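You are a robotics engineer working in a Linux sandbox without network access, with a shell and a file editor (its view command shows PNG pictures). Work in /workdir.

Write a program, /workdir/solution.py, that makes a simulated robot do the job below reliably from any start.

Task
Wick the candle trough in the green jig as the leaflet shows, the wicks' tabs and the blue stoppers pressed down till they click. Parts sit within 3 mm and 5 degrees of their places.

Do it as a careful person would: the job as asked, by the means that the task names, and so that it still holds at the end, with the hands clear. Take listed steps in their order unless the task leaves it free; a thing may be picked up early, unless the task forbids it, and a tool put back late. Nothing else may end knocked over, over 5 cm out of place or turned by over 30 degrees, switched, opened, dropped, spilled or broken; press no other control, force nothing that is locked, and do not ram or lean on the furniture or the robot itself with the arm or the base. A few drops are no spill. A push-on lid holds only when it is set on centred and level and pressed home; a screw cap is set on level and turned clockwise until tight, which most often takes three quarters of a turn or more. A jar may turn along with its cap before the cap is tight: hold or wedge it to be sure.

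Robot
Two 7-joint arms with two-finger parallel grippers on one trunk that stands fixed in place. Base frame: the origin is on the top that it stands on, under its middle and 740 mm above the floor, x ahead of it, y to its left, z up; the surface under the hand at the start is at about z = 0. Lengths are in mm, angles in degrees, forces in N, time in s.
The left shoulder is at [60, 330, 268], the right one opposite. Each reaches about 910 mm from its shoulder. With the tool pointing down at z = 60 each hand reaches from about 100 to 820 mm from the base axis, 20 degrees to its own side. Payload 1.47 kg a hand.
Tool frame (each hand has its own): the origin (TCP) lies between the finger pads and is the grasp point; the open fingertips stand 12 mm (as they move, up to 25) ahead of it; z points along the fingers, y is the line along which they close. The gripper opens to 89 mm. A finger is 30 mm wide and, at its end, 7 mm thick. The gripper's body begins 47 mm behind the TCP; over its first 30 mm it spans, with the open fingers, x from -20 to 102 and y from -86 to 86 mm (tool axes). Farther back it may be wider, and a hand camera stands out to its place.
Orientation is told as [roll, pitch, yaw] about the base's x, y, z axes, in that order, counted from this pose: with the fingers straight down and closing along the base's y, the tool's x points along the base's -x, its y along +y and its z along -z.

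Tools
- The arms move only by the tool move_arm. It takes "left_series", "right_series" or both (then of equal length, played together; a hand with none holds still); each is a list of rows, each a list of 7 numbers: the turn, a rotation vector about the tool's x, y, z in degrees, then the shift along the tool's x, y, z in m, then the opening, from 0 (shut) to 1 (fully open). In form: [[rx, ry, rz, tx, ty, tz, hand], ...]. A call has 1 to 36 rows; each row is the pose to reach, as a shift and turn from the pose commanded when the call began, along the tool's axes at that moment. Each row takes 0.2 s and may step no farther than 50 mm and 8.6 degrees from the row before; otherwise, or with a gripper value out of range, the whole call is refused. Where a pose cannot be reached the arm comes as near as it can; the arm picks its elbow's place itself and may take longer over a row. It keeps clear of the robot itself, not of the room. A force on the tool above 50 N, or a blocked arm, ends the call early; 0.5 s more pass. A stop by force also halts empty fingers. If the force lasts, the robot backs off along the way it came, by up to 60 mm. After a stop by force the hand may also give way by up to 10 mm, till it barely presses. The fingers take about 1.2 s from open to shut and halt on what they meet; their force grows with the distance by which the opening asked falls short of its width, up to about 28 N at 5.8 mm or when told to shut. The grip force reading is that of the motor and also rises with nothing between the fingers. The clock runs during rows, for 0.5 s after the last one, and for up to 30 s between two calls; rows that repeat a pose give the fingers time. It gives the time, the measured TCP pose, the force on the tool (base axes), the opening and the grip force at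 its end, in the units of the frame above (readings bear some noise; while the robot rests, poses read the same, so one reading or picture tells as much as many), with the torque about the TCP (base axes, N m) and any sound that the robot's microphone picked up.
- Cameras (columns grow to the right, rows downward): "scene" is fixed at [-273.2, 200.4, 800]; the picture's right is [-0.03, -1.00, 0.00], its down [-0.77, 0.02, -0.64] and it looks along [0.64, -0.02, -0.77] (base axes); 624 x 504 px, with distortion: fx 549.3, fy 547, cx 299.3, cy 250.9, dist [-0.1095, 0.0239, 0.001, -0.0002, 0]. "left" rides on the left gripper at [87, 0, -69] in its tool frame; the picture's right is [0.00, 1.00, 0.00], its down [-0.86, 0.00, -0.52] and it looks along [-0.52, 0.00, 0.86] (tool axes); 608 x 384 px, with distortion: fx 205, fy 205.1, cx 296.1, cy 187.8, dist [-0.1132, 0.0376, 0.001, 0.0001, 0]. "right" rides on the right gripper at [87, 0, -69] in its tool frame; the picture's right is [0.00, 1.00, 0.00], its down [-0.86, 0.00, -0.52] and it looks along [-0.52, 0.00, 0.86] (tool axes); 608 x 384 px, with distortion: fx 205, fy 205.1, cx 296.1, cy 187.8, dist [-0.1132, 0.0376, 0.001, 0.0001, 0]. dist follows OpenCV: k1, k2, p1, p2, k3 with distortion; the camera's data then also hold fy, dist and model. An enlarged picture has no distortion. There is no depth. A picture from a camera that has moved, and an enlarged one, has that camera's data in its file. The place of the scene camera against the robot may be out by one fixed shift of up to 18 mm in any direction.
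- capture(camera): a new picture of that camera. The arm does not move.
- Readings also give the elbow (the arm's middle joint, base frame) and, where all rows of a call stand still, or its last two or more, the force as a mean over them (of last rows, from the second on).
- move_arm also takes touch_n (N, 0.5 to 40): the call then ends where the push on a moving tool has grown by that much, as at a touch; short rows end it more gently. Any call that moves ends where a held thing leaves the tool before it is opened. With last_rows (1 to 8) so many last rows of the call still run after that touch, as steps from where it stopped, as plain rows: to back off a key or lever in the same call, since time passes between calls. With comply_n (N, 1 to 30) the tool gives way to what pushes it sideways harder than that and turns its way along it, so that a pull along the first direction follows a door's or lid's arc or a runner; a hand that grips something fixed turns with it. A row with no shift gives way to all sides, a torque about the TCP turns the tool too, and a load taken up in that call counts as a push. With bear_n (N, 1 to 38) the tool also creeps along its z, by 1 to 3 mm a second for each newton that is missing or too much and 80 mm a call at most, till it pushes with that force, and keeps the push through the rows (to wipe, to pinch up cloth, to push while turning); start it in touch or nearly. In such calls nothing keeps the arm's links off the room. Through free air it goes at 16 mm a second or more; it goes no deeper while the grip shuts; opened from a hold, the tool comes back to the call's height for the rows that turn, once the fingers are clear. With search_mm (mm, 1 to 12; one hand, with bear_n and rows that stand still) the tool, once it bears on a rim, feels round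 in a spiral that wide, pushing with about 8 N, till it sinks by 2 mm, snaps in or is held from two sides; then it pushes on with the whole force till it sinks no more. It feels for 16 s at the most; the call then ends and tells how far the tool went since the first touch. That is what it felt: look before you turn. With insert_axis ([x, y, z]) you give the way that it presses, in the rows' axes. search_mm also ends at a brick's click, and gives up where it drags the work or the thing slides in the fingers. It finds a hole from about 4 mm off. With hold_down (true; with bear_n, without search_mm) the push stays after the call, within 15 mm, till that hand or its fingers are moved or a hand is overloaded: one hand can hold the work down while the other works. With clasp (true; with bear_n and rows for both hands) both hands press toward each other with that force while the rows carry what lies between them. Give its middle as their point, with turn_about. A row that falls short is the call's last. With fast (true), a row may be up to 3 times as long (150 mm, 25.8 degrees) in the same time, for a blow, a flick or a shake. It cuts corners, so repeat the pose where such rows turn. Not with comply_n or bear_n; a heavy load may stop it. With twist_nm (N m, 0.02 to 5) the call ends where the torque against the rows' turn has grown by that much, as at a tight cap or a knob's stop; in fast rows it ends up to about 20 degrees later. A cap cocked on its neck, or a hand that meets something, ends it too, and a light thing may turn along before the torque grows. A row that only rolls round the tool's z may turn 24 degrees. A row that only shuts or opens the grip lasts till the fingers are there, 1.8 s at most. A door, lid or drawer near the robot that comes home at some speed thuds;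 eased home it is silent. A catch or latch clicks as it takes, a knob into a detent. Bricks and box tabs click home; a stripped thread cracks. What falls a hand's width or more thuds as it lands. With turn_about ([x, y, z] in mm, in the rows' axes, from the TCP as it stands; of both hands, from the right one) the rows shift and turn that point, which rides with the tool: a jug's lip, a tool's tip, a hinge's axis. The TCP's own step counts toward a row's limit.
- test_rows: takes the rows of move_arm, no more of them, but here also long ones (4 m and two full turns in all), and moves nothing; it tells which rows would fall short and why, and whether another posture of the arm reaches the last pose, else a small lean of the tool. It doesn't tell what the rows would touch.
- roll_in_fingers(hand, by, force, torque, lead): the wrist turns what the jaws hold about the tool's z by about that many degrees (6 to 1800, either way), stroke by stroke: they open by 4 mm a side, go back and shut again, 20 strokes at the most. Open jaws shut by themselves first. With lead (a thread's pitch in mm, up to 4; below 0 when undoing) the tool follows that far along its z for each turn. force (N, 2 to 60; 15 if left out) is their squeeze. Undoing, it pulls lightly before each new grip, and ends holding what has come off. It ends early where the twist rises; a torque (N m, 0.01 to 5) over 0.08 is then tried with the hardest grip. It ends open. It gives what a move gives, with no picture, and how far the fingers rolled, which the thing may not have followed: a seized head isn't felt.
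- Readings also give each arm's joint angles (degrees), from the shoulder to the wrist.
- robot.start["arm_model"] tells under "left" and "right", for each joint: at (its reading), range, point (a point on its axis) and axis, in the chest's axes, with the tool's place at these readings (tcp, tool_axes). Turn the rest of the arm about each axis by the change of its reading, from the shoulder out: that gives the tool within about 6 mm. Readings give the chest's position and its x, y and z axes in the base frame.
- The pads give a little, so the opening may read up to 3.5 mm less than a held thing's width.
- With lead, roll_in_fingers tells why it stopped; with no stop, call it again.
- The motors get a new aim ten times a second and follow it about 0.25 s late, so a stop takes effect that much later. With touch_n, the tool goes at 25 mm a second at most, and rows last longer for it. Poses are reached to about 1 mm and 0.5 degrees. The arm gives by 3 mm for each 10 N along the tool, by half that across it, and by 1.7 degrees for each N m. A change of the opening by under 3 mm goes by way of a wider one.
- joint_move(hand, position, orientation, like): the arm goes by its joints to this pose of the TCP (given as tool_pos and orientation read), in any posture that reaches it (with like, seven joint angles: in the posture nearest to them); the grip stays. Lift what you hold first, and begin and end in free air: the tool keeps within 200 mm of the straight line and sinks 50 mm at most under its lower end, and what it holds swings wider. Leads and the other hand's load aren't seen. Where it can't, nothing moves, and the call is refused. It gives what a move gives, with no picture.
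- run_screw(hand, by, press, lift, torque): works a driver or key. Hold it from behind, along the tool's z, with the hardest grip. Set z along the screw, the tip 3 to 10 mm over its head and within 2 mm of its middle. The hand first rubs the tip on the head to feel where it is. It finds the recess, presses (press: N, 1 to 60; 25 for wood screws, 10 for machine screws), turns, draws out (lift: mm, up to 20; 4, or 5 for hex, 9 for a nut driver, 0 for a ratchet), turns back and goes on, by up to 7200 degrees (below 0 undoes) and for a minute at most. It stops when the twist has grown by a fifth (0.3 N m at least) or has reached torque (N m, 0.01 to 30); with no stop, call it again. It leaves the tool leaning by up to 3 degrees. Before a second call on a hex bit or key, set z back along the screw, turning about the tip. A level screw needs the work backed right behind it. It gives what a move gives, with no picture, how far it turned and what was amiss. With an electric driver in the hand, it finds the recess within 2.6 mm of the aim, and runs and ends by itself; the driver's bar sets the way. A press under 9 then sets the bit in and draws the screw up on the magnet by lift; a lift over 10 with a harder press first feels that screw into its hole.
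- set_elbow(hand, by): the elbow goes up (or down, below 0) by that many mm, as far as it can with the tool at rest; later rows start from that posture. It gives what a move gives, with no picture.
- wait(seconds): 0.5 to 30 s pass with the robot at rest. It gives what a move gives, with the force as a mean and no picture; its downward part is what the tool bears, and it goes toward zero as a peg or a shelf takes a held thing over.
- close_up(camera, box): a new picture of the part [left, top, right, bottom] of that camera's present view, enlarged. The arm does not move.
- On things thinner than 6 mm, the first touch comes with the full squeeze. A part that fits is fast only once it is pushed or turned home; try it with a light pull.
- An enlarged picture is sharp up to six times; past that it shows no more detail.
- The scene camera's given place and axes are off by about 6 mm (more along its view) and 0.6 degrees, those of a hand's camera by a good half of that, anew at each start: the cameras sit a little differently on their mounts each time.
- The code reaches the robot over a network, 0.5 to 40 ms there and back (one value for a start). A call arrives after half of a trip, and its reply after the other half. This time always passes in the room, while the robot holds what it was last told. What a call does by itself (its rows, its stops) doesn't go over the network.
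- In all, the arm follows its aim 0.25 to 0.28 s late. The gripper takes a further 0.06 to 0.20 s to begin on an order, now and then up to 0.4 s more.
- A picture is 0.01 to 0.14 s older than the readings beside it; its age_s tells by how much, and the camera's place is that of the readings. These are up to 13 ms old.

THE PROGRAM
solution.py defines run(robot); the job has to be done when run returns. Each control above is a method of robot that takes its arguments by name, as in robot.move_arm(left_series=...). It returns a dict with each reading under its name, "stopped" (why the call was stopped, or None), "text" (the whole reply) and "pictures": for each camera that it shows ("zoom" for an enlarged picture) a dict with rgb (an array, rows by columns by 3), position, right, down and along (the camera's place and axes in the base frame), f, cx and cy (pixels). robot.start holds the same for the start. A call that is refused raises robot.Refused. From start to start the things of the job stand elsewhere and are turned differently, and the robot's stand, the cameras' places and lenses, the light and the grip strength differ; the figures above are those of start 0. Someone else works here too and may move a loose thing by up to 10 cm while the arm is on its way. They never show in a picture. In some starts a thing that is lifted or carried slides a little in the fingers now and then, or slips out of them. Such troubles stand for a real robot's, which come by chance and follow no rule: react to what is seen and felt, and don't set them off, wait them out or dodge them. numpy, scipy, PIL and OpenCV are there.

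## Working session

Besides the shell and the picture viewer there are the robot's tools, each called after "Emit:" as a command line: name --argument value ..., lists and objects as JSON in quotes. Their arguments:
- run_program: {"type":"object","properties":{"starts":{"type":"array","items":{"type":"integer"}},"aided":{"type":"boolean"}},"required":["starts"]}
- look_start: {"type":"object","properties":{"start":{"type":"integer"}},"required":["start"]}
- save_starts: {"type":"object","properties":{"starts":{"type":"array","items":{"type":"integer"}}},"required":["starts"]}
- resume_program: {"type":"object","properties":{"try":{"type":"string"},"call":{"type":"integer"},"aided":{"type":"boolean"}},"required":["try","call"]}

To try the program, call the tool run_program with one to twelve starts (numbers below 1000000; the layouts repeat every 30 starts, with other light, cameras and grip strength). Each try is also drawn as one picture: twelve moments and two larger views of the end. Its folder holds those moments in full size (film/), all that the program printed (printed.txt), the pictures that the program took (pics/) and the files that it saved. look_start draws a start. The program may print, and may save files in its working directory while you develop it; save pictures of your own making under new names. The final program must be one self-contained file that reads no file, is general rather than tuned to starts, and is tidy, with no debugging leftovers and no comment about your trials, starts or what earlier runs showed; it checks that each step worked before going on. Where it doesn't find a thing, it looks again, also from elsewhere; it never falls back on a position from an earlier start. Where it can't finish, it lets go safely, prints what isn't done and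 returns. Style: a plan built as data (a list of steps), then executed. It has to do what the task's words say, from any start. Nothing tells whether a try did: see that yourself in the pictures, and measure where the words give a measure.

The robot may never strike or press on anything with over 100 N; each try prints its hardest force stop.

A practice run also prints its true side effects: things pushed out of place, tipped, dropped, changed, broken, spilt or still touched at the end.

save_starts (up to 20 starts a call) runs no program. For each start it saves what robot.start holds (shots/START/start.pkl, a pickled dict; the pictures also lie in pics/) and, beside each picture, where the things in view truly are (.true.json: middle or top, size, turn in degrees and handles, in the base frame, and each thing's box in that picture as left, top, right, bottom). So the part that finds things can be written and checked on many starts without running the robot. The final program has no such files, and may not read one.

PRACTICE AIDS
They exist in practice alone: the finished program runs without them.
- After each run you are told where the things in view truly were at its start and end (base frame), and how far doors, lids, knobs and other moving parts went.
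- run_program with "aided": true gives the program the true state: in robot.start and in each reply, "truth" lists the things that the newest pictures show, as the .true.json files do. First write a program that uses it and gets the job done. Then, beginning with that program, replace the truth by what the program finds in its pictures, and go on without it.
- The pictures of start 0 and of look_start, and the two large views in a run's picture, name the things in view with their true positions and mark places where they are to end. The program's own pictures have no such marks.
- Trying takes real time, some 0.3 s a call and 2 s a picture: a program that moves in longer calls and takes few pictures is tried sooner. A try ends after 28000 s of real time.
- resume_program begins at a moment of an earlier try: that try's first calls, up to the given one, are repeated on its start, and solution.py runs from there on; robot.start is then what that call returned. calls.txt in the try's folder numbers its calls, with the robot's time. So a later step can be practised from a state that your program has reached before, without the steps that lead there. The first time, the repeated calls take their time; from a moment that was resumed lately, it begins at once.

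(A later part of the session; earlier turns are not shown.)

View /workdir/runs/060_start510/film.png

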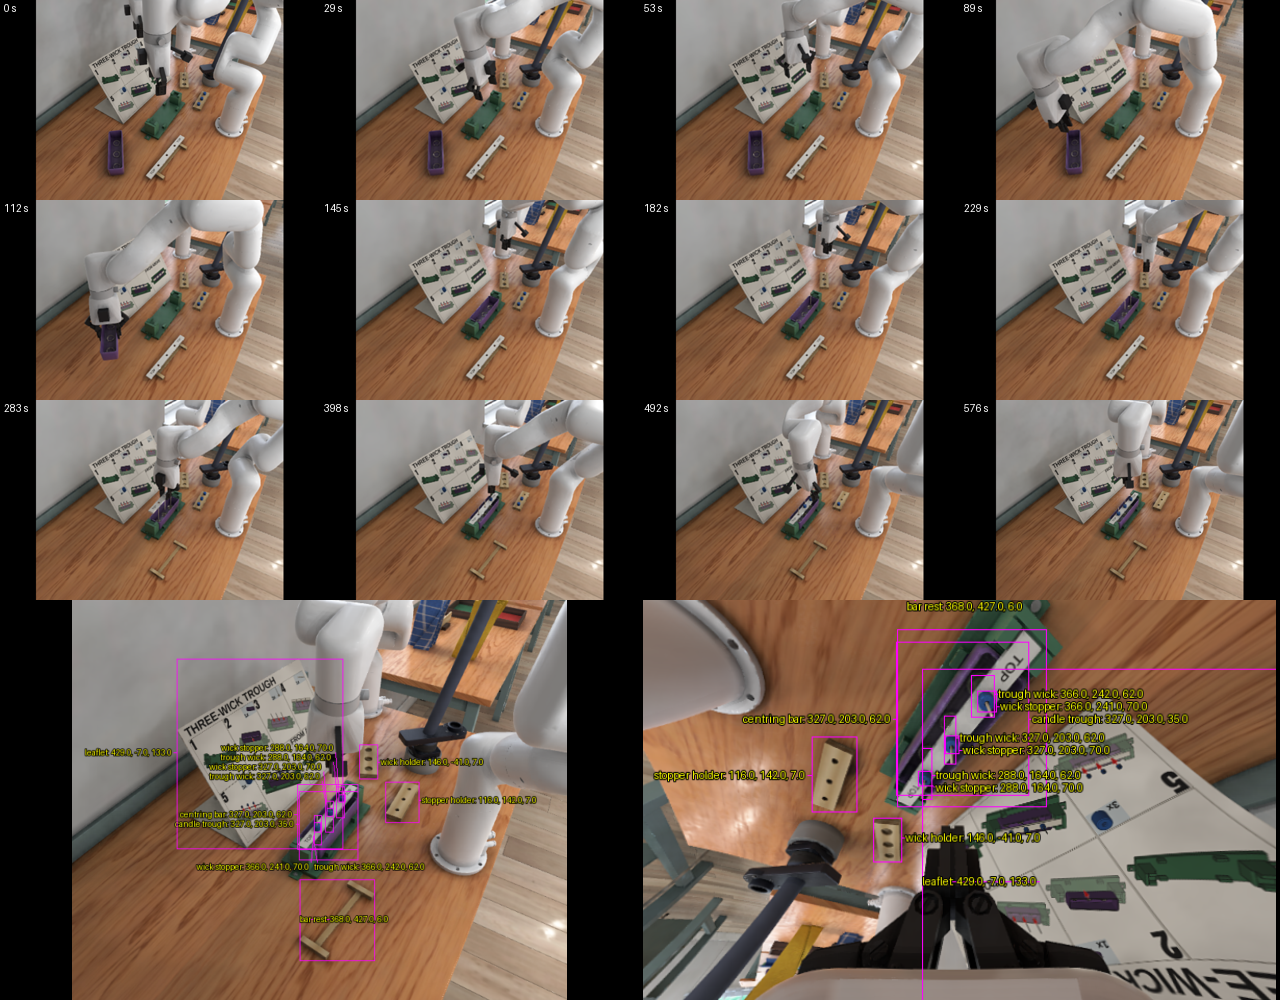

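View /workdir/runs/060_start511/film.png

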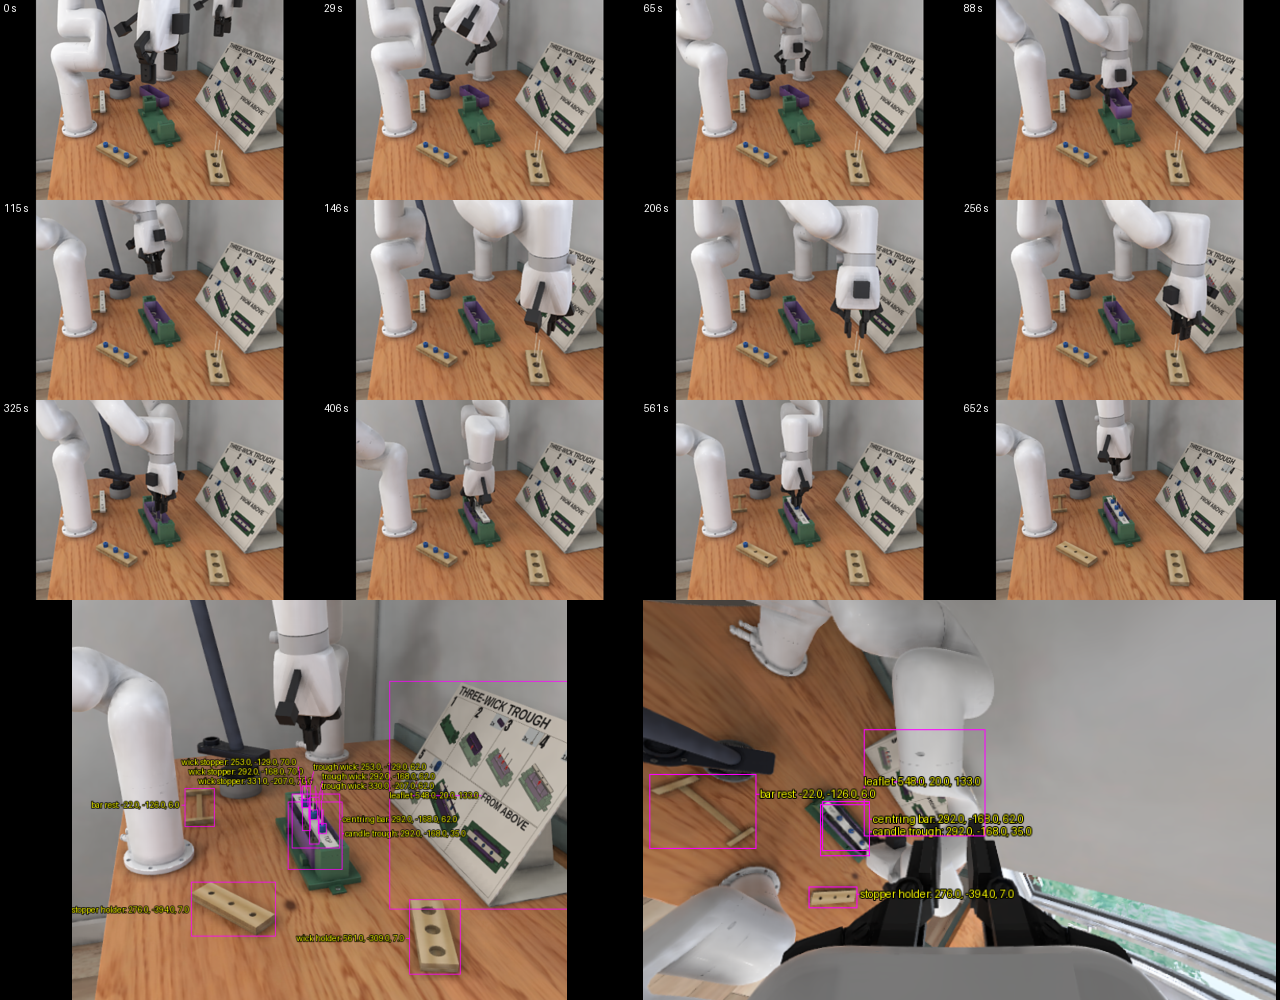

